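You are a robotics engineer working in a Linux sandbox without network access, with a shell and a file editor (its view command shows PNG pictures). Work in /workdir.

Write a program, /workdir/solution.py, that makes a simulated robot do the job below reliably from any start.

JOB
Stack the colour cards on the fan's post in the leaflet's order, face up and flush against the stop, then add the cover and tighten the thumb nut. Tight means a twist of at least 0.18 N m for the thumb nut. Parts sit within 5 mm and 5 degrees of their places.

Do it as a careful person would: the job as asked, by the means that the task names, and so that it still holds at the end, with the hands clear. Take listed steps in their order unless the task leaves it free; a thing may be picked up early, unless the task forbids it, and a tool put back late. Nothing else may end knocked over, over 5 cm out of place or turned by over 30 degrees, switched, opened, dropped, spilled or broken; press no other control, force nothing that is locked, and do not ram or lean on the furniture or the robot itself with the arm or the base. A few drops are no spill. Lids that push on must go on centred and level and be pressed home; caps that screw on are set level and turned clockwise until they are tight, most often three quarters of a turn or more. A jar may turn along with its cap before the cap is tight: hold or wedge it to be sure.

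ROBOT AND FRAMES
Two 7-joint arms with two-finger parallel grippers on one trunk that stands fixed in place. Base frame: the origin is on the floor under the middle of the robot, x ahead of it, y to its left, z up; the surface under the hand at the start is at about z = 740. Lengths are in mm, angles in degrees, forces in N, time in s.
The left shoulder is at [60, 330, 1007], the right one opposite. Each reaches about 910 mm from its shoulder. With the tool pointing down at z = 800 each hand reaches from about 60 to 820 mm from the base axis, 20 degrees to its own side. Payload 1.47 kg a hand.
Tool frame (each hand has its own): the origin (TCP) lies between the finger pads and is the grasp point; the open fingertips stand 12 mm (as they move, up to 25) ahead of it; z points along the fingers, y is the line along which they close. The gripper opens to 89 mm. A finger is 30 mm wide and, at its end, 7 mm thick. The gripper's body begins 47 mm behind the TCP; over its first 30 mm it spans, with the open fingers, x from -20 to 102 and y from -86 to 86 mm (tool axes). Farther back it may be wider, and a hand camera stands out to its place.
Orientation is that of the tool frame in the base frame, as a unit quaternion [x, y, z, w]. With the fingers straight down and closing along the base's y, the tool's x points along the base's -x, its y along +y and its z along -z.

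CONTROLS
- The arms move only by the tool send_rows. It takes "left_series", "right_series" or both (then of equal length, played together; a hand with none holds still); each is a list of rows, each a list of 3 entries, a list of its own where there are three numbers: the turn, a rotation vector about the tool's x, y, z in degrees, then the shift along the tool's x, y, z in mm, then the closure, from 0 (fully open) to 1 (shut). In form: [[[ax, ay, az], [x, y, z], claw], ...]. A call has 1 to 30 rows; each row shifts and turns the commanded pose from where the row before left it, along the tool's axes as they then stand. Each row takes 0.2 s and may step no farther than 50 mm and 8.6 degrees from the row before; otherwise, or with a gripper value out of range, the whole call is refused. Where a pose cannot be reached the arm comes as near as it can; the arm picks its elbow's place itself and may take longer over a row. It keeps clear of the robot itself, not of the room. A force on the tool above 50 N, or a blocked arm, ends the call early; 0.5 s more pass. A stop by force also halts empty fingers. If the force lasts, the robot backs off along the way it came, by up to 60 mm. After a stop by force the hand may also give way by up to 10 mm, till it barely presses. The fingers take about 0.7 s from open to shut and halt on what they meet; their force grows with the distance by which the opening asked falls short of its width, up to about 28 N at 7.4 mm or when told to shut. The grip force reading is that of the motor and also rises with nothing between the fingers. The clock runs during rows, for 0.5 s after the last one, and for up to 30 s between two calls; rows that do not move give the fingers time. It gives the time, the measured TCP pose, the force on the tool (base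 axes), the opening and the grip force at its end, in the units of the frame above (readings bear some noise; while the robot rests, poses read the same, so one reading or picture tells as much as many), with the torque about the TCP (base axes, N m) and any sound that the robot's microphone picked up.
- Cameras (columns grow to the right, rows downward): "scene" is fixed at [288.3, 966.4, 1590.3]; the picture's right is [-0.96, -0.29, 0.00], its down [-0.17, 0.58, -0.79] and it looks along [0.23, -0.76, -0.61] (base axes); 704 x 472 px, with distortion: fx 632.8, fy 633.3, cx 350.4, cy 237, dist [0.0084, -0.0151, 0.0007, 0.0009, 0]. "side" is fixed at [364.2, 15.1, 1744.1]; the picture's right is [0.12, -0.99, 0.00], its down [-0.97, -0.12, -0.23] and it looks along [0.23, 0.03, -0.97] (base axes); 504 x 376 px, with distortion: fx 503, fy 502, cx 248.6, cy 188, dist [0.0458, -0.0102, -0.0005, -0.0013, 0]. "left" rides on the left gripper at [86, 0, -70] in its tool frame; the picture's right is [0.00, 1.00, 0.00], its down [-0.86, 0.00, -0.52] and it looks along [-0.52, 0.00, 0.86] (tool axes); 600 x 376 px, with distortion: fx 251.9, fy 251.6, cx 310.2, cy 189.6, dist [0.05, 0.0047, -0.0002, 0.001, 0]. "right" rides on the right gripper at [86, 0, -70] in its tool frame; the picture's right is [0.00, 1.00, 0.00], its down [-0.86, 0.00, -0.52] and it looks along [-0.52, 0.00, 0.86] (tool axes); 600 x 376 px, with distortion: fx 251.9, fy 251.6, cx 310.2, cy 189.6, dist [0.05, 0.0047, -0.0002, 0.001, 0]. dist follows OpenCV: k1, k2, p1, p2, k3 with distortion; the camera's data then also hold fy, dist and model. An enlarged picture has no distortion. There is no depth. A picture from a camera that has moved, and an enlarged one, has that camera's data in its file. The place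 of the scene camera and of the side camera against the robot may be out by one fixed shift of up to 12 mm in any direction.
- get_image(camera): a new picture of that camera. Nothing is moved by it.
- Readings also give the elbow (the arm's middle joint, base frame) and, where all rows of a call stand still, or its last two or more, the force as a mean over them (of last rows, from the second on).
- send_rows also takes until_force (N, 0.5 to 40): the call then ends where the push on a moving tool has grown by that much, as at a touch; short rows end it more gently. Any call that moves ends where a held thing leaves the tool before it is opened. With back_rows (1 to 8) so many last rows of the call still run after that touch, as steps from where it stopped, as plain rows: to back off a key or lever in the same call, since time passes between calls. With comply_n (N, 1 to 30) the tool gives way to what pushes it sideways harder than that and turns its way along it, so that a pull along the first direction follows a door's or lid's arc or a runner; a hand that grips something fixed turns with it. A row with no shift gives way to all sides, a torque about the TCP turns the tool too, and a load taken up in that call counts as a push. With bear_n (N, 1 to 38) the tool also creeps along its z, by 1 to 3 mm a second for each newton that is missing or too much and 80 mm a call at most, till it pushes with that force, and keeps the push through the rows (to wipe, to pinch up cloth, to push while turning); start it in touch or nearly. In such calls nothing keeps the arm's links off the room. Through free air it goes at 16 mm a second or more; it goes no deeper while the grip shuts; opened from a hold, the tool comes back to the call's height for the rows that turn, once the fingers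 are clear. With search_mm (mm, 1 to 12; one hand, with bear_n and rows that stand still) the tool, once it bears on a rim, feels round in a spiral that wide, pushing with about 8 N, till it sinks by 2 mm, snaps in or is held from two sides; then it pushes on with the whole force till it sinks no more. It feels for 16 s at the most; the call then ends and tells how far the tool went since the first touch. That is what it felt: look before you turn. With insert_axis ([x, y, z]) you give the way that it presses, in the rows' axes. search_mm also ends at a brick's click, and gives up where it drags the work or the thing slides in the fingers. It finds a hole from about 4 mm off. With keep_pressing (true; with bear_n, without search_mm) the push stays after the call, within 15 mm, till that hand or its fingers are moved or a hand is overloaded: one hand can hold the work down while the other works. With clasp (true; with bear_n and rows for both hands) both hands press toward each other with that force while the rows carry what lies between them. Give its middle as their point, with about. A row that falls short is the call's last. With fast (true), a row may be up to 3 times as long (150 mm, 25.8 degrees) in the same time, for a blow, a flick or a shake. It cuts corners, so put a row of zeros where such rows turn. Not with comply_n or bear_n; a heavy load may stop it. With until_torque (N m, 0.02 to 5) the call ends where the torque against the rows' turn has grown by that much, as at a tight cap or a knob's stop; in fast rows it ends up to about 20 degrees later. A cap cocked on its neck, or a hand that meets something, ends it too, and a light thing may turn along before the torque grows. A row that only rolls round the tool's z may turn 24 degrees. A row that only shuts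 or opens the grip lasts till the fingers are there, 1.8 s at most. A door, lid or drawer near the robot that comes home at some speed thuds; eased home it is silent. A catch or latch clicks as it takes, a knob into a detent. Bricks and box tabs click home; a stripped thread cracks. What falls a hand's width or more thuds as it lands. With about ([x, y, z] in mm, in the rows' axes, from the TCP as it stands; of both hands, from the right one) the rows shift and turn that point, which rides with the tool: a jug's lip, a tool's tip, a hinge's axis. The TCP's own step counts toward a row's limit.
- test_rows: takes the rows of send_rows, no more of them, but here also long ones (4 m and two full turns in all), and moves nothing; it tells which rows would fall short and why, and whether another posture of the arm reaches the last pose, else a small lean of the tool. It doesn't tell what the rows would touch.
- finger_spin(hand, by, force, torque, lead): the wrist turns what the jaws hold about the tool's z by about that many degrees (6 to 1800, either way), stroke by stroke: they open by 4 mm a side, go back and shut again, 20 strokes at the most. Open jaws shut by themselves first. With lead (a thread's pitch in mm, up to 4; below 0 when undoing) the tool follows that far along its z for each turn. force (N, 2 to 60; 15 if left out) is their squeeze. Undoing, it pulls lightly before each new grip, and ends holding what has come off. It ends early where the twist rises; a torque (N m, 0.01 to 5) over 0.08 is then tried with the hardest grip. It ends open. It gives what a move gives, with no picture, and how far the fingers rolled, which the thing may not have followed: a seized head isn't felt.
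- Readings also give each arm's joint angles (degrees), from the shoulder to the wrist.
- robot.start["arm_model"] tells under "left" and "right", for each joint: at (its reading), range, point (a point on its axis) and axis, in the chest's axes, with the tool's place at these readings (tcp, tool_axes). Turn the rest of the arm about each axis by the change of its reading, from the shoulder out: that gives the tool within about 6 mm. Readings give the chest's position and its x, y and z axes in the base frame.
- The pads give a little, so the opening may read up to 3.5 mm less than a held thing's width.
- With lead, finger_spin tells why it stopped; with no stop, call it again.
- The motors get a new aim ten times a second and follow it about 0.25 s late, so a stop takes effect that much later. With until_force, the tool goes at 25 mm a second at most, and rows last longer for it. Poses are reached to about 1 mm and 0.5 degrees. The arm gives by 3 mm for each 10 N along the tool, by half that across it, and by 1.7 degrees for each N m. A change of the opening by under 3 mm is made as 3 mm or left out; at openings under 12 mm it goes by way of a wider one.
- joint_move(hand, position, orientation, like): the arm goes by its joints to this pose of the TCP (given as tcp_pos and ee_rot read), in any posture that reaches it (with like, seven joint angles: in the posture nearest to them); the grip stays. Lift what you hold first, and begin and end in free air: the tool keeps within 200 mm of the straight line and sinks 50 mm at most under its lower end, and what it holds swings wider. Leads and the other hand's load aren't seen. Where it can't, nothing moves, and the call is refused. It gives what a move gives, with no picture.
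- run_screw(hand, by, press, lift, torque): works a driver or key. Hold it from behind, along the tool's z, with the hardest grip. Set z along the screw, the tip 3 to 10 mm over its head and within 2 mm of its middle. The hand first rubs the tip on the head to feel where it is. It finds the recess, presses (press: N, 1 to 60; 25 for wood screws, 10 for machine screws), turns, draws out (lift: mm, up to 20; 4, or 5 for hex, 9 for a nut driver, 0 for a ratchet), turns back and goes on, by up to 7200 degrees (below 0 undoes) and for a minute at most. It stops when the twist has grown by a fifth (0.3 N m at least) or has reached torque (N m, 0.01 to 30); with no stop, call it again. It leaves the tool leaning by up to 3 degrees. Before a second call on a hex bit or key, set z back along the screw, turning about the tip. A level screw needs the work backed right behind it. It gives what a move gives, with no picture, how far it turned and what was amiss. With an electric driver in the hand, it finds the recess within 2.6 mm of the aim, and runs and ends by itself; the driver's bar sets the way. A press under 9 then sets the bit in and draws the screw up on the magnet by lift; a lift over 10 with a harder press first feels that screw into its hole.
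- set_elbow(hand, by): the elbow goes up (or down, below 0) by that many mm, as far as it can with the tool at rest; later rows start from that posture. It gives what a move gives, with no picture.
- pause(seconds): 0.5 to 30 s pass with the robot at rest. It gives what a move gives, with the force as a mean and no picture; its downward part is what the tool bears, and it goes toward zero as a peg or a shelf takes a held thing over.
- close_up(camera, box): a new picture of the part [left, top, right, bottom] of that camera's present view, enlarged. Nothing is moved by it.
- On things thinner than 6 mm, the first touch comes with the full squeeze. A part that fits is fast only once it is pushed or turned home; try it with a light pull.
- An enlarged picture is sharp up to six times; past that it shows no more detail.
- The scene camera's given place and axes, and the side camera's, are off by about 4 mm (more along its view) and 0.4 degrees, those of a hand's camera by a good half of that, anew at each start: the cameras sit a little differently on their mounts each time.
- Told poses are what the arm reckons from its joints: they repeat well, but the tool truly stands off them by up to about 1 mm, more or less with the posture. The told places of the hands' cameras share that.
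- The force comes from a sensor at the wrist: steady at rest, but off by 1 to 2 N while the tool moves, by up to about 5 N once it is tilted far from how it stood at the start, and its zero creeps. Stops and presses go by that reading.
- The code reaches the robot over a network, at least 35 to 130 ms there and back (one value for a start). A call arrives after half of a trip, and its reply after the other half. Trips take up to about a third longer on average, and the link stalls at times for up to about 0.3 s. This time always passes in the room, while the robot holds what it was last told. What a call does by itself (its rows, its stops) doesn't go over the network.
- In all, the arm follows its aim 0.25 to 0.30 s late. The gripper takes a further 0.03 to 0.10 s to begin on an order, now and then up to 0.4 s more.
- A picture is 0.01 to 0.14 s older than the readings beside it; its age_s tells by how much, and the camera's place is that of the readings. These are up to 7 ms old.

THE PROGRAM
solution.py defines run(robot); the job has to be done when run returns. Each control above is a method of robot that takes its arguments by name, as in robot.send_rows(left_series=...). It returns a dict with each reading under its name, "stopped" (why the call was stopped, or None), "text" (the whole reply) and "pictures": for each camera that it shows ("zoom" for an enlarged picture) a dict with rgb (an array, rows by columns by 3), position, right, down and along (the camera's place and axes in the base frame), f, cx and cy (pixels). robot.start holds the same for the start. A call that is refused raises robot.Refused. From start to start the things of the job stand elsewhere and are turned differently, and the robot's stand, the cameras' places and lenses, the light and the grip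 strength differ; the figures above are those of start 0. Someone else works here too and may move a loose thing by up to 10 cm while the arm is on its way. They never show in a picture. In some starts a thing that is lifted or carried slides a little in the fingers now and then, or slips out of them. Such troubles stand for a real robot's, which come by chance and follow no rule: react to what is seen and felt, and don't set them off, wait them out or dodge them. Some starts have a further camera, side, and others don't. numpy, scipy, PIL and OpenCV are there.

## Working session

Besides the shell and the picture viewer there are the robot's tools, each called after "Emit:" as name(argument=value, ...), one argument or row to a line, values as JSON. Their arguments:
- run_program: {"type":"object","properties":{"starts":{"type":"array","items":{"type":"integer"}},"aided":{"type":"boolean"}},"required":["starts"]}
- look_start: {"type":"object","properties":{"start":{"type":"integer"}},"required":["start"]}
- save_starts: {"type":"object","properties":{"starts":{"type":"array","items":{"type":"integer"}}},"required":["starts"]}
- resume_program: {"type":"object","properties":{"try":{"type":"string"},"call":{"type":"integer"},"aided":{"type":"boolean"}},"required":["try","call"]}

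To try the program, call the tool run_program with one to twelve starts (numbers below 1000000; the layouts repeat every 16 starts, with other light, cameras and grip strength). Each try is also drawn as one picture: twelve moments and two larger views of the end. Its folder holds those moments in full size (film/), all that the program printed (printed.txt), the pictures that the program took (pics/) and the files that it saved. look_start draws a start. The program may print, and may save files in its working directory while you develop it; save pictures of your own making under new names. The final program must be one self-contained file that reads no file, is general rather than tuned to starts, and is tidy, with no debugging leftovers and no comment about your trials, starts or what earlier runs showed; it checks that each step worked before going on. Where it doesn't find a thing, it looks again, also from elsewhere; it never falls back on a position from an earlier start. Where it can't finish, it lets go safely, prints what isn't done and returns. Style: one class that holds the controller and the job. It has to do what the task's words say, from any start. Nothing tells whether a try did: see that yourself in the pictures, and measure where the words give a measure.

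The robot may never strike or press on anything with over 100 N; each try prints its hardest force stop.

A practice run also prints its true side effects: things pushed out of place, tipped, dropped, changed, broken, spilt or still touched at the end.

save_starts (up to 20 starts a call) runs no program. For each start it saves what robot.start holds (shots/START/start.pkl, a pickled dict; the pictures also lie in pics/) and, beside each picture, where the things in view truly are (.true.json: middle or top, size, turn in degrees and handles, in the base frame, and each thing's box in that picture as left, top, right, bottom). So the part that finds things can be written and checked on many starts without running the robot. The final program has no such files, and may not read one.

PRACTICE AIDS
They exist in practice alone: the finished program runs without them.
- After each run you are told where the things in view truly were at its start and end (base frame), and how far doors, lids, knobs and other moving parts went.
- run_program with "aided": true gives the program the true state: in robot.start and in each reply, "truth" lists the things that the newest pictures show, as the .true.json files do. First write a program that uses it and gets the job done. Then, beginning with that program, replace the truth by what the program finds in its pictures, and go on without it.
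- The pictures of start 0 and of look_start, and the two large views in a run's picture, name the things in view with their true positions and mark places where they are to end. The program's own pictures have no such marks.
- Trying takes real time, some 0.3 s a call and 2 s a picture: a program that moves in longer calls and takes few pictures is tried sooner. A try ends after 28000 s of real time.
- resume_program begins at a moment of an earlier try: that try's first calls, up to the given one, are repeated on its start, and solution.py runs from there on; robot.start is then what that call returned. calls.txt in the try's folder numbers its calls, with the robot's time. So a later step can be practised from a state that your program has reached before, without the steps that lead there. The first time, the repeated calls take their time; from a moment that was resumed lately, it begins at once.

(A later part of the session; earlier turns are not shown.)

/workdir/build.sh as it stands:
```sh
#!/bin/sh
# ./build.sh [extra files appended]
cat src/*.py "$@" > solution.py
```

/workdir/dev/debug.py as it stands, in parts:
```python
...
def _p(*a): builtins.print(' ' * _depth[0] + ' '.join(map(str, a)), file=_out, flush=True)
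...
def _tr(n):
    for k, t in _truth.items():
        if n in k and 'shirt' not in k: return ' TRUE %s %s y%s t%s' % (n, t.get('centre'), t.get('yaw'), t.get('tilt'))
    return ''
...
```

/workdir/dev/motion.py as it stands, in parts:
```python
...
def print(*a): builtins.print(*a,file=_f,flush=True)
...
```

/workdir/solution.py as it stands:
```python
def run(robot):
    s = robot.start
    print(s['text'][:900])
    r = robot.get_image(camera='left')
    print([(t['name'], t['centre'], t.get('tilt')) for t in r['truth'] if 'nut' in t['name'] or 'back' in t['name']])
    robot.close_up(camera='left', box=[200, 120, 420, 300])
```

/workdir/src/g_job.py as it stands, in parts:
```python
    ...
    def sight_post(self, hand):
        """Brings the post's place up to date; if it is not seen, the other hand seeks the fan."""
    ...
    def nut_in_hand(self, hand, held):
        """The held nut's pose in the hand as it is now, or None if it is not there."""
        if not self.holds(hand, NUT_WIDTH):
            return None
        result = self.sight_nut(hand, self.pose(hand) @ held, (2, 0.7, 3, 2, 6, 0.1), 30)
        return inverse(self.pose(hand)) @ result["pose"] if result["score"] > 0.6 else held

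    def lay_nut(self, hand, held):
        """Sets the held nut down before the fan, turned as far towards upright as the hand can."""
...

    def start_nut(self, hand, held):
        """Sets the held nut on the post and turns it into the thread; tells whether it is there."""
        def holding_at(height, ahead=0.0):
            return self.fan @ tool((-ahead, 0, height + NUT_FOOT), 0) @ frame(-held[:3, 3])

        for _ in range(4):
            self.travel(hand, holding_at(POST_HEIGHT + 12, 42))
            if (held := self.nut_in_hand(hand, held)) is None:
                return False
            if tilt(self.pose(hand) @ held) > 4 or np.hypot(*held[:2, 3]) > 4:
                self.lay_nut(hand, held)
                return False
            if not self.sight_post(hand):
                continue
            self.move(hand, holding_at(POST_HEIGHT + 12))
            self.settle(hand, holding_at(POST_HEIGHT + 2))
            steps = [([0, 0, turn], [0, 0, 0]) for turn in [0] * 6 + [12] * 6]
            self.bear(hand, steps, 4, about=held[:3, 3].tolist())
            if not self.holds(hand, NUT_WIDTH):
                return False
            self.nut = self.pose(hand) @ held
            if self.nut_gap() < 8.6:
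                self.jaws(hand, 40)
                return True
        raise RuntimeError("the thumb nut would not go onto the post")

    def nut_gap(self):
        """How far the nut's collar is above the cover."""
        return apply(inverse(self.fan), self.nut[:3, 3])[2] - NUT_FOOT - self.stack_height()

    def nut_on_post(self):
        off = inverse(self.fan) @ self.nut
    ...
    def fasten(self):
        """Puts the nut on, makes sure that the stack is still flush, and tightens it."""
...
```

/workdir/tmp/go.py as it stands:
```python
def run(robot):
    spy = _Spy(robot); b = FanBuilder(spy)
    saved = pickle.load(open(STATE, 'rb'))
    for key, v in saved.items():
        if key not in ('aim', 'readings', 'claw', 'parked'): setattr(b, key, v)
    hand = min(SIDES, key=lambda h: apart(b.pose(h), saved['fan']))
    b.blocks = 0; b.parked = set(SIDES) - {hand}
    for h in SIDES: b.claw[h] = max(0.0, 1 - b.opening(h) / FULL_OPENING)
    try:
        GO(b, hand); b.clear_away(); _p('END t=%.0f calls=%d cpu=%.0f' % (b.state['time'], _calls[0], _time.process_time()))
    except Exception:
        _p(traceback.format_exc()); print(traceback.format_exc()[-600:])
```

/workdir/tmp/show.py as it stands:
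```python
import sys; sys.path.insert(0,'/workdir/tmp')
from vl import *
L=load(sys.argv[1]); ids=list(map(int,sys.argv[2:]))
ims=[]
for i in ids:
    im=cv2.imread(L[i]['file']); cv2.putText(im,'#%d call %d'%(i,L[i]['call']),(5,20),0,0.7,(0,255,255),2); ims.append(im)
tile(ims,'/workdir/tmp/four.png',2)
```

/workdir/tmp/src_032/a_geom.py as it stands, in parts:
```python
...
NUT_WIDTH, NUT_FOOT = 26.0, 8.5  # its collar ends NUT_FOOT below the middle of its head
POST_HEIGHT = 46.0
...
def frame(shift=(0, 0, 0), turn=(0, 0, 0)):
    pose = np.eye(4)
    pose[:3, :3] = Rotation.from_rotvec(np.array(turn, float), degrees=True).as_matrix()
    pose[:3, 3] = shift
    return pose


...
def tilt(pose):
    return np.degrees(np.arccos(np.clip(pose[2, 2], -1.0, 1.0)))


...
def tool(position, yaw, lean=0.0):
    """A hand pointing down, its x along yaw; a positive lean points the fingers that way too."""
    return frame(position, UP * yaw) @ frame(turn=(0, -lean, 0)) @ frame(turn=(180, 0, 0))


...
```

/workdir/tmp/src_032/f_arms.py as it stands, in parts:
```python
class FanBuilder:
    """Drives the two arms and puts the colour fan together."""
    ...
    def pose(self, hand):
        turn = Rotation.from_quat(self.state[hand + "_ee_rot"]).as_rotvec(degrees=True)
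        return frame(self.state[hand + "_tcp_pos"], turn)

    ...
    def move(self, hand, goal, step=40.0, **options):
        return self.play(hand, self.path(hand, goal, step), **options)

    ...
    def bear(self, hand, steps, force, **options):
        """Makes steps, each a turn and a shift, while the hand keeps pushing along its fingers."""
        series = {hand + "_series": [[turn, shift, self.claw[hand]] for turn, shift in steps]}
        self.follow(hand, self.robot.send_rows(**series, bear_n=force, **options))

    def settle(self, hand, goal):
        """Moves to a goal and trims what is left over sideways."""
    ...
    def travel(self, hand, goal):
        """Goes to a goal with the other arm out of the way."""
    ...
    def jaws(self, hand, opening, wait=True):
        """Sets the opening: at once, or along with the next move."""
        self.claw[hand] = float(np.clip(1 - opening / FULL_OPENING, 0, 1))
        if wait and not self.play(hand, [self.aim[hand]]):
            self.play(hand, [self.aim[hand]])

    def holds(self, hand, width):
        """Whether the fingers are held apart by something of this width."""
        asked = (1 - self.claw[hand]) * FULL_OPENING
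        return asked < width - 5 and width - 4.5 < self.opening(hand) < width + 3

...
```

```bash
cd /workdir; cat tmp/ed.py; python3 - <<'E'
import re
p='src/g_job.py'; s=open(p).read()
a=s.index("    def start_nut(self"); b=s.index("    def nut_gap(self")
new='''    def start_nut(self, hand, held):
        """Sets the held nut on the post and turns it into the thread; tells whether it is there."""
        def holding_at(height, ahead=0.0):
            return self.fan @ tool((-ahead, 0, height + NUT_FOOT), 0) @ frame(-held[:3, 3])

        def press_and_turn(angles):
            steps = [([0, 0, angle], [0, 0, 0]) for angle in angles]
            self.bear(hand, steps, 4, about=held[:3, 3].tolist())

        for _ in range(4):
            self.travel(hand, holding_at(POST_HEIGHT + 12, 42))
            if self.holds(hand, NUT_WIDTH) and not self.sight_post(hand):
                continue
            self.move(hand, holding_at(POST_HEIGHT + 12))
            if (held := self.nut_in_hand(hand, held)) is None:
                return False
            if tilt(self.pose(hand) @ held) > 4 or np.hypot(*held[:2, 3]) > 4:
                self.lay_nut(hand, held)
                return False
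            self.settle(hand, holding_at(POST_HEIGHT + 2))
            press_and_turn([0] * 6 + [12] * 6)
            if (held := self.nut_in_hand(hand, held)) is None:
                return False
            self.nut = self.pose(hand) @ held
            if self.nut_gap() < 8:
                self.jaws(hand, 40)
                return True
            press_and_turn([-12] * 8)  # lest a nut that has caught after all lift the fan with it
        raise RuntimeError("the thumb nut would not go onto the post")

'''
open(p,'w').write(s[:a]+new+s[b:])
E
python3 tmp/show.py runs/033_start106 73 74 75 76; awk '/DROP 7/{f=1} f' runs/033_start106/out.txt | cut -c1-230 | sed -n 1,70p
```

```text
A,B,C,D,F,G=['/workdir/src/'+n for n in ('a_geom.py','b_shapes.py','c_vision.py','d_colour.py','f_arms.py','g_job.py')]
def sub(p, old, new, cnt=1):
    s=open(p).read()
    assert s.count(old)>=1, (p, old[:60])
    open(p,'w').write(s.replace(old,new,cnt))
def between(p, start, end, new):
    s=open(p).read(); a=s.index(start); b=s.index(end,a)
    open(p,'w').write(s[:a]+new+s[b:])
   ** DROP 7 at 6/6 <530.8 -98.8 852.6 h91.6 t179.7> TRUE grey [509.0, -173.0, 793.0] y-96.0 t29
   card_in_hand[right <51.9 0.3 15.6 h-0.0 t179.8>] -> None
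  thread -> False
  find_card [card<529.5 -46.9 836.9 h91.7 t0.0>] t=421
   #72 right
    .stray_cards_in -> [<508.6 -119.9 819.0 h90.2 t28.3> <633.0 -17.9 762.8 h90.6 t0.1> <539.8 -194.4 772.5 h118.8 t72.6> <528.9 -18.3 791.0 h91.9 t1.8>]
   spot_card[pic [531.27 -56.88] card<508.6 -119.9 819.0 h90.2 t28.3>] -> True TRUE grey [509.0, -174.0, 791.0] y-90.0 t28
   #73 right
   .fit_card -> fit<508.4 -120.9 819.4 h90.2 t28.4> s1.00 [1. 1. 1. 1.] v1.00
  find_card -> None TRUE grey [509.0, -174.0, 791.0] y-90.0 t28
  choose_grip[card<508.4 -120.9 819.4 h90.2 t28.4> [52]] -> [right 40 <-40.0 0.0 15.7 h0.0 t180.0>]
   #74 right
   .fit_card -> fit<508.2 -121.1 818.0 h90.2 t26.8> s1.00 [1. 1. 1. 1.] v1.00
  sight_card[right card<508.2 -121.1 818.0 h90.2 t26.8>] -> True TRUE grey [509.0, -174.0, 791.0] y-90.0 t28
   #75 right
   .fit_card -> fit<506.7 -122.5 817.6 h95.7 t27.2> s0.29 [0.15 0.16 1.   0.55] v1.00
    .stray_cards_in -> [<555.3 -125.3 764.5 h-88.2 t72.9> <553.0 -45.5 768.9 h90.5 t72.9>]
   spot_card[pic [ 508.2  -121.1   817.95] card<508.2 -121.1 818.0 h90.2 t26.8>] -> False TRUE grey [438.0, -292.0, 780.0] y71.0 t90
   find_card [card<508.2 -121.1 818.0 h90.2 t26.8>] t=444
    #76 right
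     .stray_cards_in -> [<551.9 -145.3 766.9 h-90.0 t80.7> <552.3 -117.3 763.3 h-88.6 t80.7>]
    spot_card[pic [ 508.37 -124.66] card<508.2 -121.1 818.0 h90.2 t26.8>] -> False TRUE grey [438.0, -292.0, 780.0] y71.0 t90
    #77 right
     .stray_cards_in -> [<632.7 -17.1 764.2 h90.5 t0.1> <529.4 -17.4 786.4 h90.8 t0.1> <562.4 -142.9 760.1 h-90.1 t53.4>]
    spot_card[pic [530.07 -10.41] card<562.4 -142.9 760.1 h-90.1 t53.4>] -> True TRUE grey [438.0, -292.0, 780.0] y71.0 t90
    #78 right
    .fit_card -> fit<562.6 -142.6 763.2 h-89.2 t57.6> s0.77 [0.95 0.75 0.22 0.57] v1.00
   find_card -> None TRUE grey [438.0, -292.0, 780.0] y71.0 t90
  sight_card[right card<562.6 -142.6 763.2 h-89.2 t57.6>] -> False TRUE grey [438.0, -292.0, 780.0] y71.0 t90
  choose_grip[card<562.6 -142.6 763.2 h-89.2 t57.6> [52]] -> [left 40 <-52.1 0.0 19.4 h0.0 t150.0>]
  make_room [card<562.6 -142.6 763.2 h-89.2 t57.6>] t=496
   #79 right
    #80 right
    .fit_card -> fit<562.6 -142.7 763.2 h-89.2 t57.9> s0.79 [0.97 0.75 0.44 0.49] v1.00
   sight_card[right card<562.6 -142.7 763.2 h-89.2 t57.9>] -> True TRUE grey [438.0, -292.0, 780.0] y71.0 t90
   let_down [card<562.6 -142.7 763.2 h-89.2 t57.9>] t=498
    easiest -> [right [<562.0 -81.6 793.7 h-89.2 t180.0>]]
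    ! 511.3 right at <562.2 -81.0 804.4 h-89.2 t179.7> aim <562.0 -81.6 793.5 h-89.2 t180.0> op 0.0 F [0.0, -0.6, 1.6] stopped in row 27 (right hand): the force on the tool changed by as much as was asked; the commanded pose now  
    ! 516.5 right at <571.2 -80.2 848.6 h-89.2 t179.7> aim <571.0 -78.2 852.2 h-89.2 t179.7> op 0.0 F [0.4, -0.3, -0.1]  [] J [32.4, 26.3, -7.3, 102.1, 4.2, 51.9, 112.4]
   let_down -> None
   find_card [card<562.6 -142.7 763.2 h-89.2 t57.9>] t=518
    #81 right
     .stray_cards_in -> [<529.8 -18.8 790.2 h91.2 t1.8> <633.5 -18.2 762.0 h90.4 t0.0> <559.7 -23.1 764.5 h91.4 t53.4>]
    spot_card[pic [561.79 -33.11] card<559.7 -23.1 764.5 h91.4 t53.4>] -> True TRUE grey [438.0, -292.0, 780.0] y71.0 t90
    #82 right
    .fit_card -> fit<559.4 -21.1 764.9 h91.3 t53.8> s0.75 [1.   0.54 0.45 0.37] v1.00
    #83 right
     .stray_cards_in -> [<632.5 -16.8 765.7 h90.5 t0.1> <529.8 -18.6 791.0 h91.2 t1.7> <509.9 -151.5 767.8 h-96.2 t74.0>]
    spot_card[pic [530.07 -10.41] card<559.7 -23.1 764.5 h91.4 t53.4>] -> False TRUE grey [438.0, -292.0, 780.0] y71.0 t90
    #84 right
     .stray_cards_in -> [<548.5 -142.9 801.1 h-30.5 t84.6>]
    spot_card[pic [ 530.07 -230.41] card<559.7 -23.1 764.5 h91.4 t53.4>] -> False TRUE grey [438.0, -292.0, 780.0] y71.0 t90
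    #85 left
     .stray_cards_in -> [<630.4 -7.9 771.5 h90.6 t1.2> <530.2 -8.6 795.2 h90.8 t1.2> <538.0 20.0 787.9 h86.2 t45.3>]
    spot_card[pic [530.07 199.59] card<559.7 -23.1 764.5 h91.4 t53.4>] -> False TRUE grey [438.0, -292.0, 780.0] y71.0 t90
    #86 right
     .stray_cards_in -> [<632.7 -16.8 763.4 h90.5 t0.1> <531.2 -20.2 783.1 h91.1 t0.1>]
    spot_card[pic [400.07 -10.41] card<559.7 -23.1 764.5 h91.4 t53.4>] -> False TRUE grey [438.0, -292.0, 780.0] y71.0 t90
    #87 right
     .stray_cards_in -> [<506.7 -39.5 764.6 h91.4 t78.7> <632.2 -21.1 766.7 h90.4 t0.0> <529.6 -21.6 788.9 h91.4 t0.0>]
    spot_card[pic [561.79 -33.11] card<559.7 -23.1 764.5 h91.4 t53.4>] -> False TRUE grey [438.0, -292.0, 780.0] y71.0 t90
    #88 right
     .stray_cards_in -> [<529.5 -21.3 788.3 h91.2 t0.0> <509.9 -39.6 766.9 h91.3 t85.2> <633.9 -18.7 760.9 h90.0 t0.1>]
    spot_card[pic [530.07 -10.41] card<559.7 -23.1 764.5 h91.4 t53.4>] -> False TRUE grey [438.0, -292.0, 780.0] y71.0 t90
    #89 right
     .stray_cards_in -> [<629.9 -27.7 769.4 h90.3 t0.1> <528.6 -26.6 790.8 h91.3 t0.1>]
    spot_card[pic [ 530.07 -230.41] card<559.7 -23.1 764.5 h91.4 t53.4>] -> False TRUE grey [438.0, -292.0, 780.0] y71.0 t90
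    #90 left
     .stray_cards_in -> []
    spot_card[pic [530.07 199.59] card<559.7 -23.1 764.5 h91.4 t53.4>] -> False TRUE grey [438.0, -292.0, 780.0] y71.0 t90
```

View /workdir/tmp/four.png

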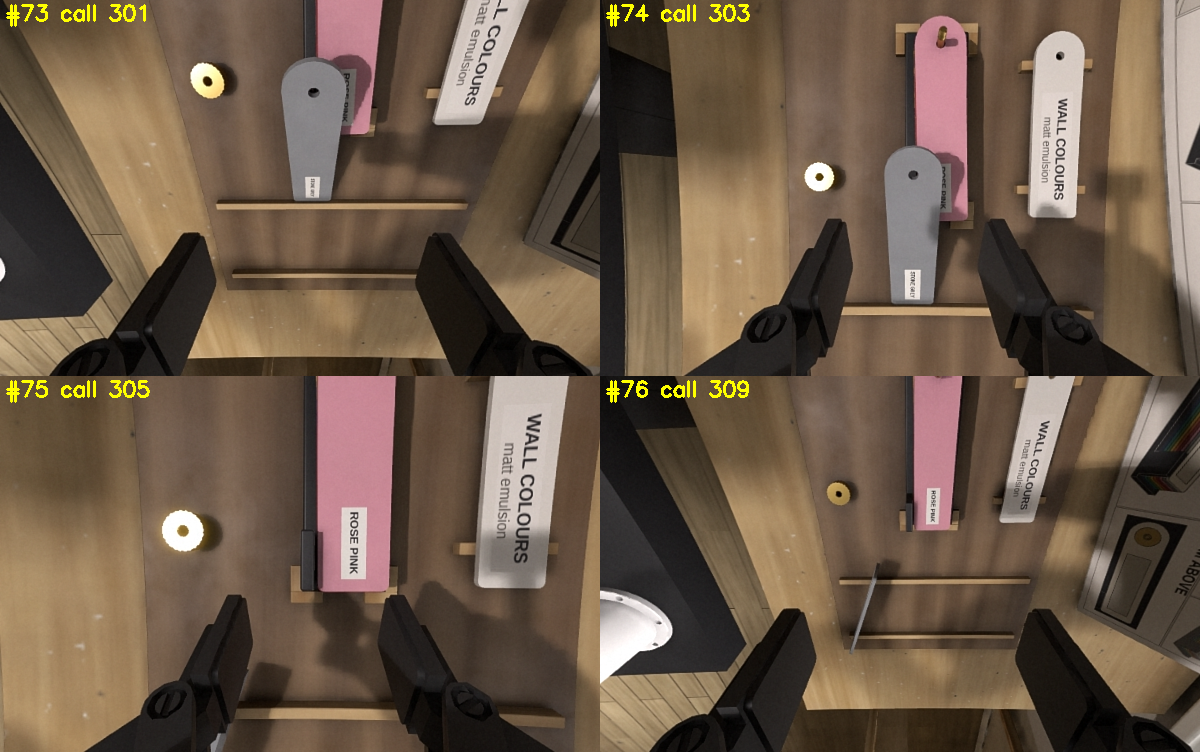

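```bash
cd /workdir; cat src/c_vision.py | sed -n 60,137p; sed -n 1,222p src/d_colour.py
```

```text
    def moved(by):
        return guess @ frame(by[:3], by[3:])

    for reach in reaches:
        pose = moved(change)
        shapes = [shape(apply(inverse(pose), p["position"])) for p in pictures]
        traces = [trace(p, edges, pose, reach) for p, edges in zip(pictures, shapes)]
        weight, slack, feature = (np.concatenate([t[key] for t in traces])
                                  for key in ("weight", "slack", "feature"))
        error = misfit(pictures, traces, pose)
        slopes = np.stack([(misfit(pictures, traces, moved(change + step)) - error) / 0.01
                           for step in np.eye(6) * 0.01], 1)
        step = np.zeros(6)
        for share in (0.6, 0.4, 0.25, 0.15, 0.15):
            off = (error + slopes @ step) / np.maximum(share * slack, 1)
            normal = 0.2 * slopes.T * weight / (1 + off ** 2) ** 2
            step = np.linalg.solve(normal @ slopes + np.diag(spread ** -2.0),
                                   -normal @ error - change / spread ** 2)
        change = change + step
    hit = weight * (np.abs(error + slopes @ step) < 1.5)
    support = np.array([hit[feature == k].sum() / max(4, (feature == k).sum()) for k in range(4)])
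    share = len(hit) / sum(map(len, shapes))
    score = hit.sum() / max(len(hit), 1) * share ** 0.3 - 0.004 * np.sum((change / spread) ** 2)
    return {"pose": moved(change), "support": support, "in view": share, "score": score}


def best_fit(pictures, shape, guess, spread, tries=12, reaches=(4, 2.5, 1.5, 1)):
    """The best of several fits begun at scattered poses."""
    scatter = np.random.default_rng(0).normal(size=(tries, 6)) * spread * 0.7
    scatter[0] = 0
    return max((fit(pictures, shape, guess, spread, reaches, start) for start in scatter),
               key=lambda result: result["score"])


def plan_view(picture, plane, xs, ys):
    """The picture as it lies on a plane, and where on it the camera sees."""
    pixels = project(picture, apply(plane, grid(xs, ys)))
    return sample(picture, pixels), in_view(picture, pixels)


def edge_field(colours, seen):
    """Edge directions as complex numbers of twice the angle, of length 1 at a clear edge."""
    colours = cv2.GaussianBlur(colours, (0, 0), 0.6)
    dx, dy = (contrast(cv2.Sobel(colours, cv2.CV_32F, *order) / 4, colours)
              for order in ((1, 0), (0, 1)))
    field = ((dx + 1j * dy) ** 2).sum(-1)
    inner = cv2.erode(seen.astype(np.uint8), np.ones((5, 5), np.uint8))
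    return inner * field / (np.abs(field) + 0.06 ** 2)


def match(picture, plane, xs, ys, rim, angles, count):
    """The poses on a plane at which a flat shape best lies on edges, as (score, pose)."""
    field = edge_field(*plan_view(picture, plane, xs, ys))
    parts = [cv2.GaussianBlur(part.astype(np.float32), (0, 0), 0.8)
             for part in (field.real, field.imag)]
    step = xs[1] - xs[0]
    middle = (rim[:, :3].max(0) + rim[:, :3].min(0)) / 2
    half = int(np.linalg.norm(rim[:, :3] - middle, axis=1).max() / step) + 2
    scores = []
    for angle in angles:
        turned = frame(turn=UP * angle)
        cells = np.round(apply(turned, rim[:, :3] - middle)[:, :2] / step).astype(int) + half
        twice = -(apply(turned, rim[:, 3:6]) @ [1, 1j, 0]) ** 2 / len(rim)
        score = 0
        for part, values in zip(parts, (twice.real, twice.imag)):
            kernel = np.zeros((2 * half + 1, 2 * half + 1), np.float32)
            np.add.at(kernel, (cells[:, 1], cells[:, 0]), values)
            score = score + cv2.filter2D(part, -1, kernel, borderType=cv2.BORDER_CONSTANT)
        scores.append(score)
    best, which = np.max(scores, 0), np.argmax(scores, 0)
    found = []
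    for _ in range(count):
        row, column = np.unravel_index(best.argmax(), best.shape)
        pose = frame((xs[column], ys[row], 0), UP * angles[which[row, column]])
        found.append((best[row, column], plane @ pose @ frame(-middle)))
        cv2.circle(best, (int(column), int(row)), int(24 / step), -1.0, -1)
    return found


# Colours, and the leaflet.

def colours_at(picture, pose, points):
    """The colours at points of a thing, or None where the picture doesn't show them all."""
    pixels = project(picture, apply(pose, points))
    return sample(picture, pixels).reshape(-1, 3) if in_view(picture, pixels).all() else None


def shade_of(colours, whites, titled):
    """A colour against a white in the same light: two terms for hue, then lightness and print."""
    bright = whites[whites.sum(1) >= np.percentile(whites.sum(1), 70)]
    ratio = np.median(colours, 0) / np.median(bright, 0)
    red, green, blue = ratio / ratio.sum()
    return np.array([(red - green) / 1.41, (red + green - 2 * blue) / 2.45,
                     0.25 * ratio.mean(), 0.1 * titled])


def card_shade(picture, pose):
    """A card's colour, taken beside its white label. Only the cover has a title down its middle."""
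    label, across = np.arange(-128, -100, 2.0), np.arange(-15, 16, 1.0)
    colours = colours_at(picture, pose, grid(label, [-16, -14.5, 14.5, 16], 2))
    whites = colours_at(picture, pose, grid(label, np.arange(-7, 8, 1.0), 2))
    face = colours_at(picture, pose, grid(np.arange(-94, -44, 2.0), across, 2))
    if colours is None or whites is None or face is None:
        return None
    light = face.sum(1).reshape(len(across), -1) + 1.0
    ink = np.median(1 - light.min(0) / np.minimum(light[0], light[-1]))
    return shade_of(colours, whites, np.interp(ink, [0.03, 0.1], [0, 1]))


def step_shade(picture, sheet, step):
    """The colour of the card that a step of the leaflet adds; steps count from 0."""
    corner = sheet @ frame((STEP_LEFT + STEP_WIDTH * (step % 5), STEP_TOPS[step // 5], 0))
    card = corner @ frame((26, -36.5, 0), UP * -12.5)
    colours = colours_at(picture, card, grid(np.arange(0, 22.0), [-1.5, 0, 1.5]))
    whites = colours_at(picture, corner, grid(np.arange(20, 46, 2.0), np.arange(-24, -14, 2.0)))
    if colours is None or whites is None:
        return None
    return shade_of(colours, whites, step == CARD_COUNT)


def find_sheet(picture, near):
    """Seeks the leaflet behind a point on the table."""
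    xs, ys = np.arange(-480, 480, 4.0), np.arange(-20, 320, 4.0)
    planes = [frame(near + [ahead, 0, 0], UP * (yaw - 90)) @ frame(turn=(SHEET_LEAN, 0, 0))
              for ahead in range(60, 420, 18) for yaw in range(-24, 25, 6)]
    found = [match(picture, plane, xs, ys, SHEET_RIM, [0], 1)[0] for plane in planes]
    found.sort(key=lambda pair: -pair[0])
    return max((best_fit([picture], sheet_edges, guess, (8, 8, 12, 2, 3, 1), 6, (10, 6, 3, 2))
                for _, guess in found[:4]), key=lambda result: result["score"])


def pair_up(wanted, offered):
    """For each wanted colour the offered one, and how much worse the next best pairing is."""
    cost = ((np.array(wanted)[:, None] - np.array(offered)[None]) ** 2).sum(-1)
    rows, columns = linear_sum_assignment(cost)
    rivals = []
    for row, column in zip(rows, columns):
        barred = cost.copy()
        barred[row, column] = 9.0
        rivals.append(barred[linear_sum_assignment(barred)].sum())
    return columns, min(rivals) - cost[rows, columns].sum()


# The nut, the cards and the fan.

def brass_spots(picture, plane, xs, ys, count):
    """Places on a plane where something the size of the nut is yellower than all around it."""
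    colours, seen = plan_view(picture, plane, xs, ys)
    yellow = np.log((colours[..., 1] + 12) / (colours[..., 2] + 12))
    step = xs[1] - xs[0]
    middle = cv2.GaussianBlur(yellow, (0, 0), 4.5 / step)
    around = [np.roll(middle, np.round(27 / step * point[:2]).astype(int), (0, 1))
              for point in arc(1, 0, 12)]
    score = (middle - np.sort(around, 0)[-3]) * seen
    found = []
    for _ in range(count):
        row, column = np.unravel_index(score.argmax(), score.shape)
        found.append((score[row, column], apply(plane, (xs[column], ys[row], 0))))
        cv2.circle(score, (int(column), int(row)), int(24 / step), -1.0, -1)
    return found


def settle_nut(pictures, guess):
    """Fits the nut to all the pictures together, then scores it in each and gives the last."""
    pose = best_fit(pictures, nut_edges, guess, (3, 3, 3, 8, 8, 0.1), 4, (3, 2, 1))["pose"]
    results = [fit([picture], nut_edges, pose, (1, 1, 1, 4, 4, 0.1), (1.5, 1, 0.6))
               for picture in pictures]
    return {**results[-1], **{key: np.mean([result[key] for result in results], 0)
                              for key in ("score", "support", "in view")}}


def fit_nut(pictures, guess, doubt):
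    """The nut near a guess, whichever way it lies. Only its collar tells that it is upside down."""
    turns = [(0, 0), (180, 0), *itertools.product((30, 60, 90, 120, 150), range(0, 360, 30))]
    starts = [frame(guess[:3, 3], UP * yaw) @ frame(turn=(lean, 0, 0)) for lean, yaw in turns]
    poses = [guess]
    for picture in pictures:
        rough = [best_fit([picture], nut_edges, start, (doubt, doubt, doubt, 12, 12, 0.1),
                          10 if abs(start[2, 2]) > 0.99 else 4, (5, 3, 2, 1.2)) for start in starts]
        rough.sort(key=lambda result: -result["score"])
        poses += [result["pose"] for result in rough[:4]]
    for shifts in ((0,), (-3, 0, 3)):
        results = [settle_nut(pictures, pose @ frame(UP * shift, (flip, 0, 0)))
                   for pose in poses for shift in shifts for flip in (0, 180)]
        results.sort(key=lambda result: -(
            result["score"] + 0.12 * result["support"][2] + 0.03 * result["pose"][2, 2]))
        poses = [result["pose"] for result in results[:2]]
    return results[0]


def seek_nut(picture, place):
    """The nut about a rough place; a doubtful fit is sought anew from where it has ended."""
    result = fit_nut([picture], frame(place), 6)
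    return fit_nut([picture], result["pose"], 3) if 0.4 < result["score"] < 0.85 else result


def table_around(place, half=330.0):
    """The columns and rows of a plan view round a place."""
    return tuple(np.arange(middle - half, middle + half, 2.0) for middle in place[:2])


def is_card(result):
    sides, round_end, _, hole = result["support"]
    return (result["score"] > 0.75 and result["in view"] > 0.6
            and sides > 0.7 and round_end > 0.6 and hole > 0.35)


def middle_of(card):
    return card @ frame((-60, 0, 0))


def is_steep(card):
    """Whether a card stands too much on one long edge to be gripped by both."""
    return abs(card[2, 1]) > np.sin(np.radians(25))


def fit_card(picture, guess, doubt, slant=3.0):
    """A card near a guess, taken as level unless a slant fits clearly better."""
    flat = best_fit([picture], card_edges, level(guess), (doubt, doubt, doubt, 0.3, 0.3, 2), 8)
    if not slant or flat["score"] > 0.93 and min(flat["support"]) > 0.7:
        return flat
    free = best_fit([picture], card_edges, guess, (doubt, doubt, doubt, slant, slant, 3),
                    int(4 * slant), (6, 4, 2.5, 1.5, 1))
    return free if free["score"] > flat["score"] + 0.04 else flat


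def is_gone(picture, card):
    """Whether a picture shows a card's place, and no card there."""
    result = fit_card(picture, card, 6)
    return result["in view"] > 0.9 and result["score"] < 0.5


def distinct_cards(picture, results):
    """The poses of the fits that are cards, the best first and one for each line of sight."""
    poses = []
    for result in sorted(filter(is_card, results), key=lambda result: -result["score"]):
        way = unit(middle_of(result["pose"])[:3, 3] - picture["position"])
        if all(np.linalg.norm(np.cross(way, middle_of(pose)[:3, 3] - picture["position"])) > 20
               for pose in poses):
            poses.append(result["pose"])
    return poses


def cards_in(picture, place, height, slant=3.0, half=330.0):
    """The poses of the cards that lie about level at a height."""
    rim = np.vstack([CARD_RIM, HOLE_RIM[::2]])
    area = frame(UP * height), *table_around(place, half)
    guesses = match(picture, *area, rim, np.arange(0, 360, 4), 12)
    return distinct_cards(picture, [fit_card(picture, guess, 6, slant) for _, guess in guesses])


def stray_cards_in(picture, place, fan):
    """The poses of cards that may lie on something or lean on the fan, by their round ends."""
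    head = np.vstack([CARD_RIM[CARD_RIM[:, 0] > -44], HOLE_RIM[::2]])
    areas = [(frame(UP * (fan[2, 3] + z)), *table_around(place, 260), 10) for z in (-8, 14, 36, 58)]
    areas += [(fan @ frame((-60, 32 * side, 9), (-roll * side, 0, 0)), np.arange(-220, 220, 2.0),
               np.arange(-50, 50, 2.0), 3) for side in (1, -1) for roll in (38, 58)]
    results = []
    for *area, count in areas:
        for _, guess in match(picture, *area, head, np.arange(0, 360, 8), count):
            rough = max((best_fit([picture], card_edges, guess @ frame(turn=(0, pitch, 0)),
                                  (4, 4, 8, 12, 6, 5), 3, (7, 4, 2.5, 1.5))
                         for pitch in range(-36, 37, 12)), key=lambda result: result["score"])
            if rough["score"] > 0.5:
                results.append(fit_card(picture, rough["pose"], 6, 6))
    return distinct_cards(picture, [result for result in results if result["score"] > 0.8])


def both_ways(plate):
    """The two poses of the fan that share an outline."""
    return plate, plate @ frame((-120, 0, 0), UP * 180)


def fans_in(picture, place, height):
    """Fits of the fan's back at the places where it may lie."""
    area = frame(UP * height), *table_around(place)
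    plates = match(picture, *area, PLATE_RIM, np.arange(0, 180, 4), 5)
    return [best_fit([picture], fan_edges, pose, (4, 4, 6, 0.3, 0.3, 2), 8)
            for _, plate in plates for pose in both_ways(plate)]


def fit_fan(picture, guess, lift):
    """The fan's back near a guess, either way round; lift is the doubt of its height."""
    area = guess, np.arange(-180, 60, 1.5), np.arange(-64, 64, 1.5)
    (_, plate), = match(picture, *area, PLATE_RIM, np.arange(-6, 7, 1.5), 1)
    return max((best_fit([picture], fan_edges, pose, (4, 4, lift, 0.1, 0.1, 1.5), 32)
                for pose in (guess, *both_ways(plate))), key=lambda result: result["score"])


def nuts_in(picture, place, height):
    """Places at which the nut may lie, the likeliest first."""
    area = frame(UP * height), *table_around(place, 260)
    rings = [pose[:3, 3] for _, pose in match(picture, *area, NUT_PLAN, [0], 4)]
    spots = [spot for _, spot in brass_spots(picture, *area, 4)]
    places = []
    for spot in itertools.chain(*zip(rings, spots)):
        if all(np.linalg.norm(spot - other) > 15 for other in places):
            places.append(spot)
    return places
```

```bash
cd /workdir; python3 - <<'E'
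import re,glob
for f in sorted(glob.glob('runs/0[23]*/out.txt')):
    L=open(f).read().split('\n')
    for i,l in enumerate(L):
        m=re.search(r'\.fit_card -> fit<(\S+) (\S+) (\S+) h(\S+) t(\S+)> s(\S+) (\[.*\]) v(\S+)',l)
        if m and float(m.group(5))>20 and float(m.group(6))>0.6:
            t=[re.search(r'TRUE .*',x).group(0) for x in L[i:i+3] if 'TRUE' in x]
            print(f[5:18],m.group(1,2,3,4,5,6),m.group(7),m.group(8),t[:1])
E
```

```text
023_start35/o ('497.0', '114.3', '769.3', '92.1', '55.5', '1.00') [1. 1. 1. 1.] 1.00 ['TRUE pink [499.0, 55.0, 770.0] y-88.0 t56']
023_start35/o ('496.9', '114.4', '770.1', '92.1', '55.6', '1.00') [1. 1. 1. 1.] 1.00 ['TRUE pink [499.0, 55.0, 770.0] y-88.0 t56']
023_start35/o ('496.7', '114.7', '769.1', '92.1', '55.4', '1.00') [1. 1. 1. 1.] 1.00 ['TRUE pink [499.0, 55.0, 770.0] y-88.0 t56']
023_start35/o ('497.1', '114.6', '769.9', '92.2', '55.5', '1.00') [1. 1. 1. 1.] 1.00 ['TRUE pink [499.0, 55.0, 770.0] y-88.0 t56']
023_start35/o ('496.6', '114.7', '769.5', '92.1', '55.5', '1.00') [1. 1. 1. 1.] 1.00 ['TRUE pink [499.0, 55.0, 770.0] y-88.0 t56']
023_start35/o ('496.8', '114.6', '770.2', '92.1', '55.5', '1.00') [1. 1. 1. 1.] 1.00 ['TRUE pink [499.0, 55.0, 770.0] y-88.0 t56']
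023_start35/o ('496.8', '114.8', '770.3', '92.1', '55.4', '1.00') [1. 1. 1. 1.] 1.00 ['TRUE pink [499.0, 55.0, 770.0] y-88.0 t56']
023_start35/o ('496.9', '114.6', '770.6', '92.1', '55.4', '1.00') [1. 1. 1. 1.] 1.00 ['TRUE pink [499.0, 55.0, 770.0] y-88.0 t56']
023_start35/o ('497.1', '114.6', '769.8', '92.1', '55.2', '1.00') [1. 1. 1. 1.] 1.00 ['TRUE pink [499.0, 55.0, 770.0] y-88.0 t56']
023_start35/o ('496.8', '114.6', '770.0', '92.2', '55.2', '1.00') [1. 1. 1. 1.] 1.00 ['TRUE pink [499.0, 55.0, 770.0] y-88.0 t56']
023_start35/o ('496.8', '114.6', '769.8', '92.2', '55.1', '1.00') [1. 1. 1. 1.] 1.00 ['TRUE pink [499.0, 55.0, 770.0] y-88.0 t56']
023_start35/o ('497.1', '114.7', '770.2', '92.1', '55.2', '1.00') [1. 1. 1. 1.] 1.00 ['TRUE pink [499.0, 55.0, 770.0] y-88.0 t56']
023_start35/o ('496.8', '114.1', '769.6', '92.1', '55.0', '1.00') [1. 1. 1. 1.] 1.00 ['TRUE pink [499.0, 55.0, 770.0] y-88.0 t56']
023_start35/o ('497.0', '114.5', '770.3', '92.1', '55.2', '1.00') [1. 1. 1. 1.] 1.00 ['TRUE pink [499.0, 55.0, 770.0] y-88.0 t56']
023_start35/o ('496.7', '114.6', '768.9', '92.2', '54.9', '1.00') [1. 1. 1. 1.] 1.00 ['TRUE pink [499.0, 55.0, 770.0] y-88.0 t56']
023_start35/o ('497.0', '114.6', '770.0', '92.2', '55.0', '1.00') [1. 1. 1. 1.] 1.00 ['TRUE pink [499.0, 55.0, 770.0] y-88.0 t56']
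023_start35/o ('496.8', '114.8', '770.0', '92.1', '55.1', '1.00') [1. 1. 1. 1.] 1.00 ['TRUE pink [499.0, 55.0, 770.0] y-88.0 t56']
023_start35/o ('497.1', '114.6', '770.7', '92.1', '55.1', '1.00') [1. 1. 1. 1.] 1.00 ['TRUE pink [499.0, 55.0, 770.0] y-88.0 t56']
023_start35/o ('496.8', '114.5', '769.4', '92.1', '54.8', '1.00') [1. 1. 1. 1.] 1.00 ['TRUE pink [499.0, 55.0, 770.0] y-88.0 t56']
023_start35/o ('497.2', '114.6', '770.2', '92.1', '55.0', '1.00') [1. 1. 1. 1.] 1.00 ['TRUE pink [499.0, 55.0, 770.0] y-88.0 t56']
023_start35/o ('496.9', '114.5', '768.5', '92.2', '54.6', '1.00') [1. 1. 1. 1.] 1.00 ['TRUE pink [499.0, 55.0, 770.0] y-88.0 t56']
023_start35/o ('497.0', '114.4', '769.7', '92.1', '54.9', '1.00') [1. 1. 1. 1.] 1.00 ['TRUE pink [499.0, 55.0, 770.0] y-88.0 t56']
023_start35/o ('496.9', '114.7', '769.4', '92.2', '54.7', '1.00') [1. 1. 1. 1.] 1.00 ['TRUE pink [499.0, 55.0, 770.0] y-88.0 t56']
023_start35/o ('497.0', '114.6', '770.5', '92.2', '54.8', '1.00') [1. 1. 1. 1.] 1.00 ['TRUE pink [499.0, 55.0, 770.0] y-88.0 t56']
023_start35/o ('496.9', '114.6', '769.5', '92.2', '54.8', '1.00') [1. 1. 1. 1.] 1.00 ['TRUE pink [499.0, 55.0, 770.0] y-88.0 t56']
023_start35/o ('497.1', '114.7', '770.2', '92.2', '54.8', '1.00') [1. 1. 1. 1.] 1.00 ['TRUE pink [499.0, 55.0, 770.0] y-88.0 t56']
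023_start35/o ('497.1', '114.7', '769.6', '92.1', '54.9', '1.00') [1. 1. 1. 1.] 1.00 ['TRUE pink [499.0, 55.0, 770.0] y-88.0 t56']
023_start35/o ('497.0', '114.7', '770.0', '92.1', '54.9', '1.00') [1. 1. 1. 1.] 1.00 ['TRUE pink [499.0, 55.0, 770.0] y-88.0 t56']
023_start35/o ('496.9', '114.6', '770.2', '92.0', '54.7', '1.00') [1. 1. 1. 1.] 1.00 ['TRUE pink [499.0, 55.0, 770.0] y-88.0 t56']
023_start35/o ('497.0', '114.7', '770.7', '92.1', '54.8', '1.00') [1. 1. 1. 1.] 1.00 ['TRUE pink [499.0, 55.0, 770.0] y-88.0 t56']
023_start35/o ('496.7', '114.8', '769.1', '92.1', '54.6', '1.00') [1. 1. 1. 1.] 1.00 ['TRUE pink [499.0, 55.0, 770.0] y-88.0 t55']
023_start35/o ('497.0', '114.6', '770.0', '92.0', '54.8', '1.00') [1. 1. 1. 1.] 1.00 ['TRUE pink [499.0, 55.0, 770.0] y-88.0 t55']
023_start35/o ('497.1', '114.3', '769.9', '92.1', '54.6', '1.00') [1. 1. 1. 1.] 1.00 ['TRUE pink [499.0, 55.0, 770.0] y-88.0 t55']
023_start35/o ('497.1', '114.5', '770.3', '92.1', '54.7', '1.00') [1. 1. 1. 1.] 1.00 ['TRUE pink [499.0, 55.0, 770.0] y-88.0 t55']
023_start35/o ('496.7', '114.5', '769.7', '92.0', '54.6', '1.00') [1. 1. 1. 1.] 1.00 ['TRUE pink [499.0, 55.0, 770.0] y-88.0 t55']
023_start35/o ('497.1', '114.5', '770.3', '92.1', '54.6', '1.00') [1. 1. 1. 1.] 1.00 ['TRUE pink [499.0, 55.0, 770.0] y-88.0 t55']
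023_start35/o ('497.0', '114.6', '769.3', '92.1', '54.5', '1.00') [1. 1. 1. 1.] 1.00 ['TRUE pink [499.0, 55.0, 770.0] y-88.0 t55']
023_start35/o ('496.9', '114.6', '770.1', '92.1', '54.6', '1.00') [1. 1. 1. 1.] 1.00 ['TRUE pink [499.0, 55.0, 770.0] y-88.0 t55']
023_start35/o ('496.9', '114.8', '769.2', '92.0', '54.5', '1.00') [1. 1. 1. 1.] 1.00 ['TRUE pink [499.0, 55.0, 770.0] y-88.0 t55']
023_start35/o ('497.0', '114.7', '769.7', '92.0', '54.5', '1.00') [1. 1. 1. 1.] 1.00 ['TRUE pink [499.0, 55.0, 770.0] y-88.0 t55']
023_start35/o ('497.0', '114.6', '769.1', '92.1', '54.5', '1.00') [1. 1. 1. 1.] 1.00 ['TRUE pink [499.0, 55.0, 770.0] y-88.0 t55']
024_start35/o ('496.6', '114.5', '768.9', '92.1', '55.5', '1.00') [1. 1. 1. 1.] 1.00 ['TRUE pink [499.0, 55.0, 770.0] y-88.0 t56']
024_start35/o ('496.6', '114.6', '769.6', '92.1', '55.7', '1.00') [1. 1. 1. 1.] 1.00 ['TRUE pink [499.0, 55.0, 770.0] y-88.0 t56']
025_start36/o ('588.3', '-9.9', '749.0', '91.9', '56.3', '0.88') [1.   0.71 0.27 1.  ] 1.00 ['TRUE grey [591.0, -67.0, 774.0] y-88.0 t61']
025_start36/o ('588.4', '-9.9', '750.4', '91.9', '56.6', '0.85') [0.96 0.71 0.22 1.  ] 1.00 ['TRUE grey [591.0, -67.0, 774.0] y-88.0 t61']
027_start42/o ('497.3', '15.6', '765.6', '91.5', '39.5', '1.00') [1. 1. 1. 1.] 1.00 ['TRUE yellow [499.0, -45.0, 766.0] y-89.0 t40']
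027_start42/o ('497.2', '15.5', '765.7', '91.5', '39.6', '1.00') [1. 1. 1. 1.] 1.00 ['TRUE yellow [499.0, -45.0, 766.0] y-89.0 t40']
027_start42/o ('494.8', '16.4', '766.1', '93.0', '35.8', '1.00') [1. 1. 1. 1.] 1.00 ['TRUE yellow [499.0, -44.0, 765.0] y-87.0 t36']
027_start42/o ('494.4', '16.5', '765.5', '93.0', '35.9', '1.00') [1. 1. 1. 1.] 1.00 ['TRUE yellow [499.0, -44.0, 765.0] y-87.0 t36']
027_start42/o ('490.2', '16.9', '765.5', '94.9', '33.8', '1.00') [1. 1. 1. 1.] 1.00 ['TRUE yellow [498.0, -44.0, 765.0] y-85.0 t34']
027_start42/o ('492.0', '16.0', '764.9', '94.8', '33.8', '1.00') [1. 1. 1. 1.] 1.00 ['TRUE yellow [498.0, -44.0, 765.0] y-85.0 t34']
027_start42/o ('489.7', '16.3', '764.9', '95.3', '32.7', '1.00') [1. 1. 1. 1.] 1.00 ['TRUE yellow [497.0, -44.0, 765.0] y-85.0 t33']
027_start42/o ('490.4', '16.2', '764.6', '95.3', '32.5', '1.00') [1. 1. 1. 1.] 1.00 ['TRUE yellow [497.0, -44.0, 765.0] y-85.0 t33']
028_start57/o ('593.0', '-6.8', '803.7', '91.3', '20.8', '1.00') [1. 1. 1. 1.] 1.00 ['TRUE red [594.0, -62.0, 782.0] y-89.0 t21']
028_start57/o ('592.6', '-7.1', '803.5', '91.4', '20.7', '1.00') [1. 1. 1. 1.] 1.00 ['TRUE red [594.0, -62.0, 782.0] y-89.0 t21']
028_start57/o ('592.9', '-7.3', '803.4', '91.4', '20.7', '0.97') [1. 1. 1. 1.] 0.91 ['TRUE red [594.0, -62.0, 782.0] y-89.0 t21']
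033_start106/ ('508.4', '-120.9', '819.4', '90.2', '28.4', '1.00') [1. 1. 1. 1.] 1.00 ['TRUE grey [509.0, -174.0, 791.0] y-90.0 t28']
033_start106/ ('508.2', '-121.1', '818.0', '90.2', '26.8', '1.00') [1. 1. 1. 1.] 1.00 ['TRUE grey [509.0, -174.0, 791.0] y-90.0 t28']
033_start106/ ('562.6', '-142.6', '763.2', '-89.2', '57.6', '0.77') [0.95 0.75 0.22 0.57] 1.00 ['TRUE grey [438.0, -292.0, 780.0] y71.0 t90']
033_start106/ ('562.6', '-142.7', '763.2', '-89.2', '57.9', '0.79') [0.97 0.75 0.44 0.49] 1.00 ['TRUE grey [438.0, -292.0, 780.0] y71.0 t90']
033_start106/ ('559.4', '-21.1', '764.9', '91.3', '53.8', '0.75') [1.   0.54 0.45 0.37] 1.00 []
033_start106/ ('558.6', '-134.2', '761.5', '-88.5', '71.4', '0.87') [0.91 1.   0.14 1.  ] 1.00 ['TRUE grey [438.0, -292.0, 780.0] y71.0 t90']
033_start106/ ('564.1', '-134.0', '762.4', '-88.6', '59.4', '0.70') [0.93 0.54 1.   0.31] 1.00 ['TRUE grey [438.0, -292.0, 780.0] y71.0 t90']
033_start106/ ('550.5', '-125.5', '759.7', '-88.7', '89.1', '0.82') [0.81 1.   0.05 1.  ] 1.00 ['TRUE grey [438.0, -292.0, 780.0] y71.0 t90']
033_start106/ ('557.9', '-17.8', '764.2', '94.7', '49.5', '0.76') [1.   0.62 0.57 0.38] 1.00 ['TRUE grey [438.0, -292.0, 780.0] y71.0 t90']
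033_start106/ ('559.0', '-15.5', '763.4', '95.3', '52.9', '0.78') [0.99 0.58 0.27 0.66] 1.00 ['TRUE grey [438.0, -292.0, 780.0] y71.0 t90']
```

```bash
cd /workdir; grep -H "@@ stack_cards" runs/032_start{77,79,80}/out.txt; cat > tmp/go2.py <<'E'
STATE = '/workdir/runs/032_start77/state_stack_cards_9.pkl'
_n = [0]
_gap = FanBuilder.nut_gap
def _gap2(self):
    g = _gap(self)
    if traceback.extract_stack()[-2].name == 'start_nut':
        _n[0] += 1; _p('gap seen %.1f' % g, _tr('nut'), _tr('back'))
        if _n[0] <= 2: return 9.0
    return g
FanBuilder.nut_gap = _gap2
def GO(b, hand):
    b.fasten()
E
./build.sh dev/debug.py tmp/go.py tmp/go2.py
```

```text
runs/032_start77/out.txt:@@ stack_cards calls=319
runs/032_start79/out.txt:@@ stack_cards calls=297
runs/032_start80/out.txt:@@ stack_cards calls=313
```

Emit:
resume_program(
  try="032_start77",
  call=319,
  aided=true,
)

```text
start 77: the program ran to its end; ended at 676 s after 104 calls; force stops 0; side effects: none; picture: runs/039_start77/film.png
truly, at the start (base frame, mm): blue colour card middle [554.0, -205.0, 763.0], turned -90.0 degrees; teal colour card middle [626.0, 245.0, 763.0], turned -90.0 degrees; green colour card middle [698.0, -205.0, 763.0], turned -90.0 degrees; yellow colour card middle [482.0, 245.0, 763.0], turned -90.0 degrees; orange colour card middle [698.0, 245.0, 763.0], turned -90.0 degrees; red colour card middle [626.0, -205.0, 763.0], turned -90.0 degrees; pink colour card middle [554.0, 245.0, 763.0], turned -90.0 degrees; grey colour card middle [482.0, -205.0, 763.0], turned -90.0 degrees; fan cover middle [685.0, 20.0, 763.0], turned -90.0 degrees; thumb nut middle [504.0, -94.0, 759.0], turned 93.0 degrees; fan back middle [580.0, 20.0, 779.0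], turned -90.0 degrees; colour fan board middle [590.0, 20.0, 750.0], turned -90.0 degrees; grey t-shirt middle [552.0, 548.0, 781.0], its own corners (two of the hem, then the upper outer ends) [[684.0, 547.0, 743.0], [537.0, 524.0, 742.0], [649.0, 653.0, 741.0], [637.0, 482.0, 741.0]], the middle of its top edge [423.0, 573.0, 747.0], 13% lying open
truly, at the end (base frame, mm): blue colour card middle [580.0, 20.0, 763.0], turned -90.0 degrees; teal colour card middle [580.0, 21.0, 767.0], turned -90.0 degrees; green colour card middle [580.0, 21.0, 771.0], turned -90.0 degrees; yellow colour card middle [580.0, 20.0, 775.0], turned -90.0 degrees; orange colour card middle [580.0, 20.0, 779.0], turned -90.0 degrees; red colour card middle [580.0, 20.0, 783.0], turned -90.0 degrees; pink colour card middle [580.0, 21.0, 787.0], turned -90.0 degrees; grey colour card middle [580.0, 20.0, 791.0], turned -90.0 degrees; fan cover middle [581.0, 20.0, 795.0], turned -90.0 degrees; thumb nut middle [580.0, 81.0, 804.0], turned 58.0 degrees; grey t-shirt middle [552.0, 548.0, 781.0], its own corners (two of the hem, then the upper outer ends) [[684.0, 547.0, 743.0], [537.0, 524.0, 742.0], [649.0, 653.0, 741.0], [637.0, 482.0, 741.0]], the middle of its top edge [423.0, 573.0, 747.0], 13% lying open; fan back middle [580.0, 21.0, 779.0], turned -90.0 degrees
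```

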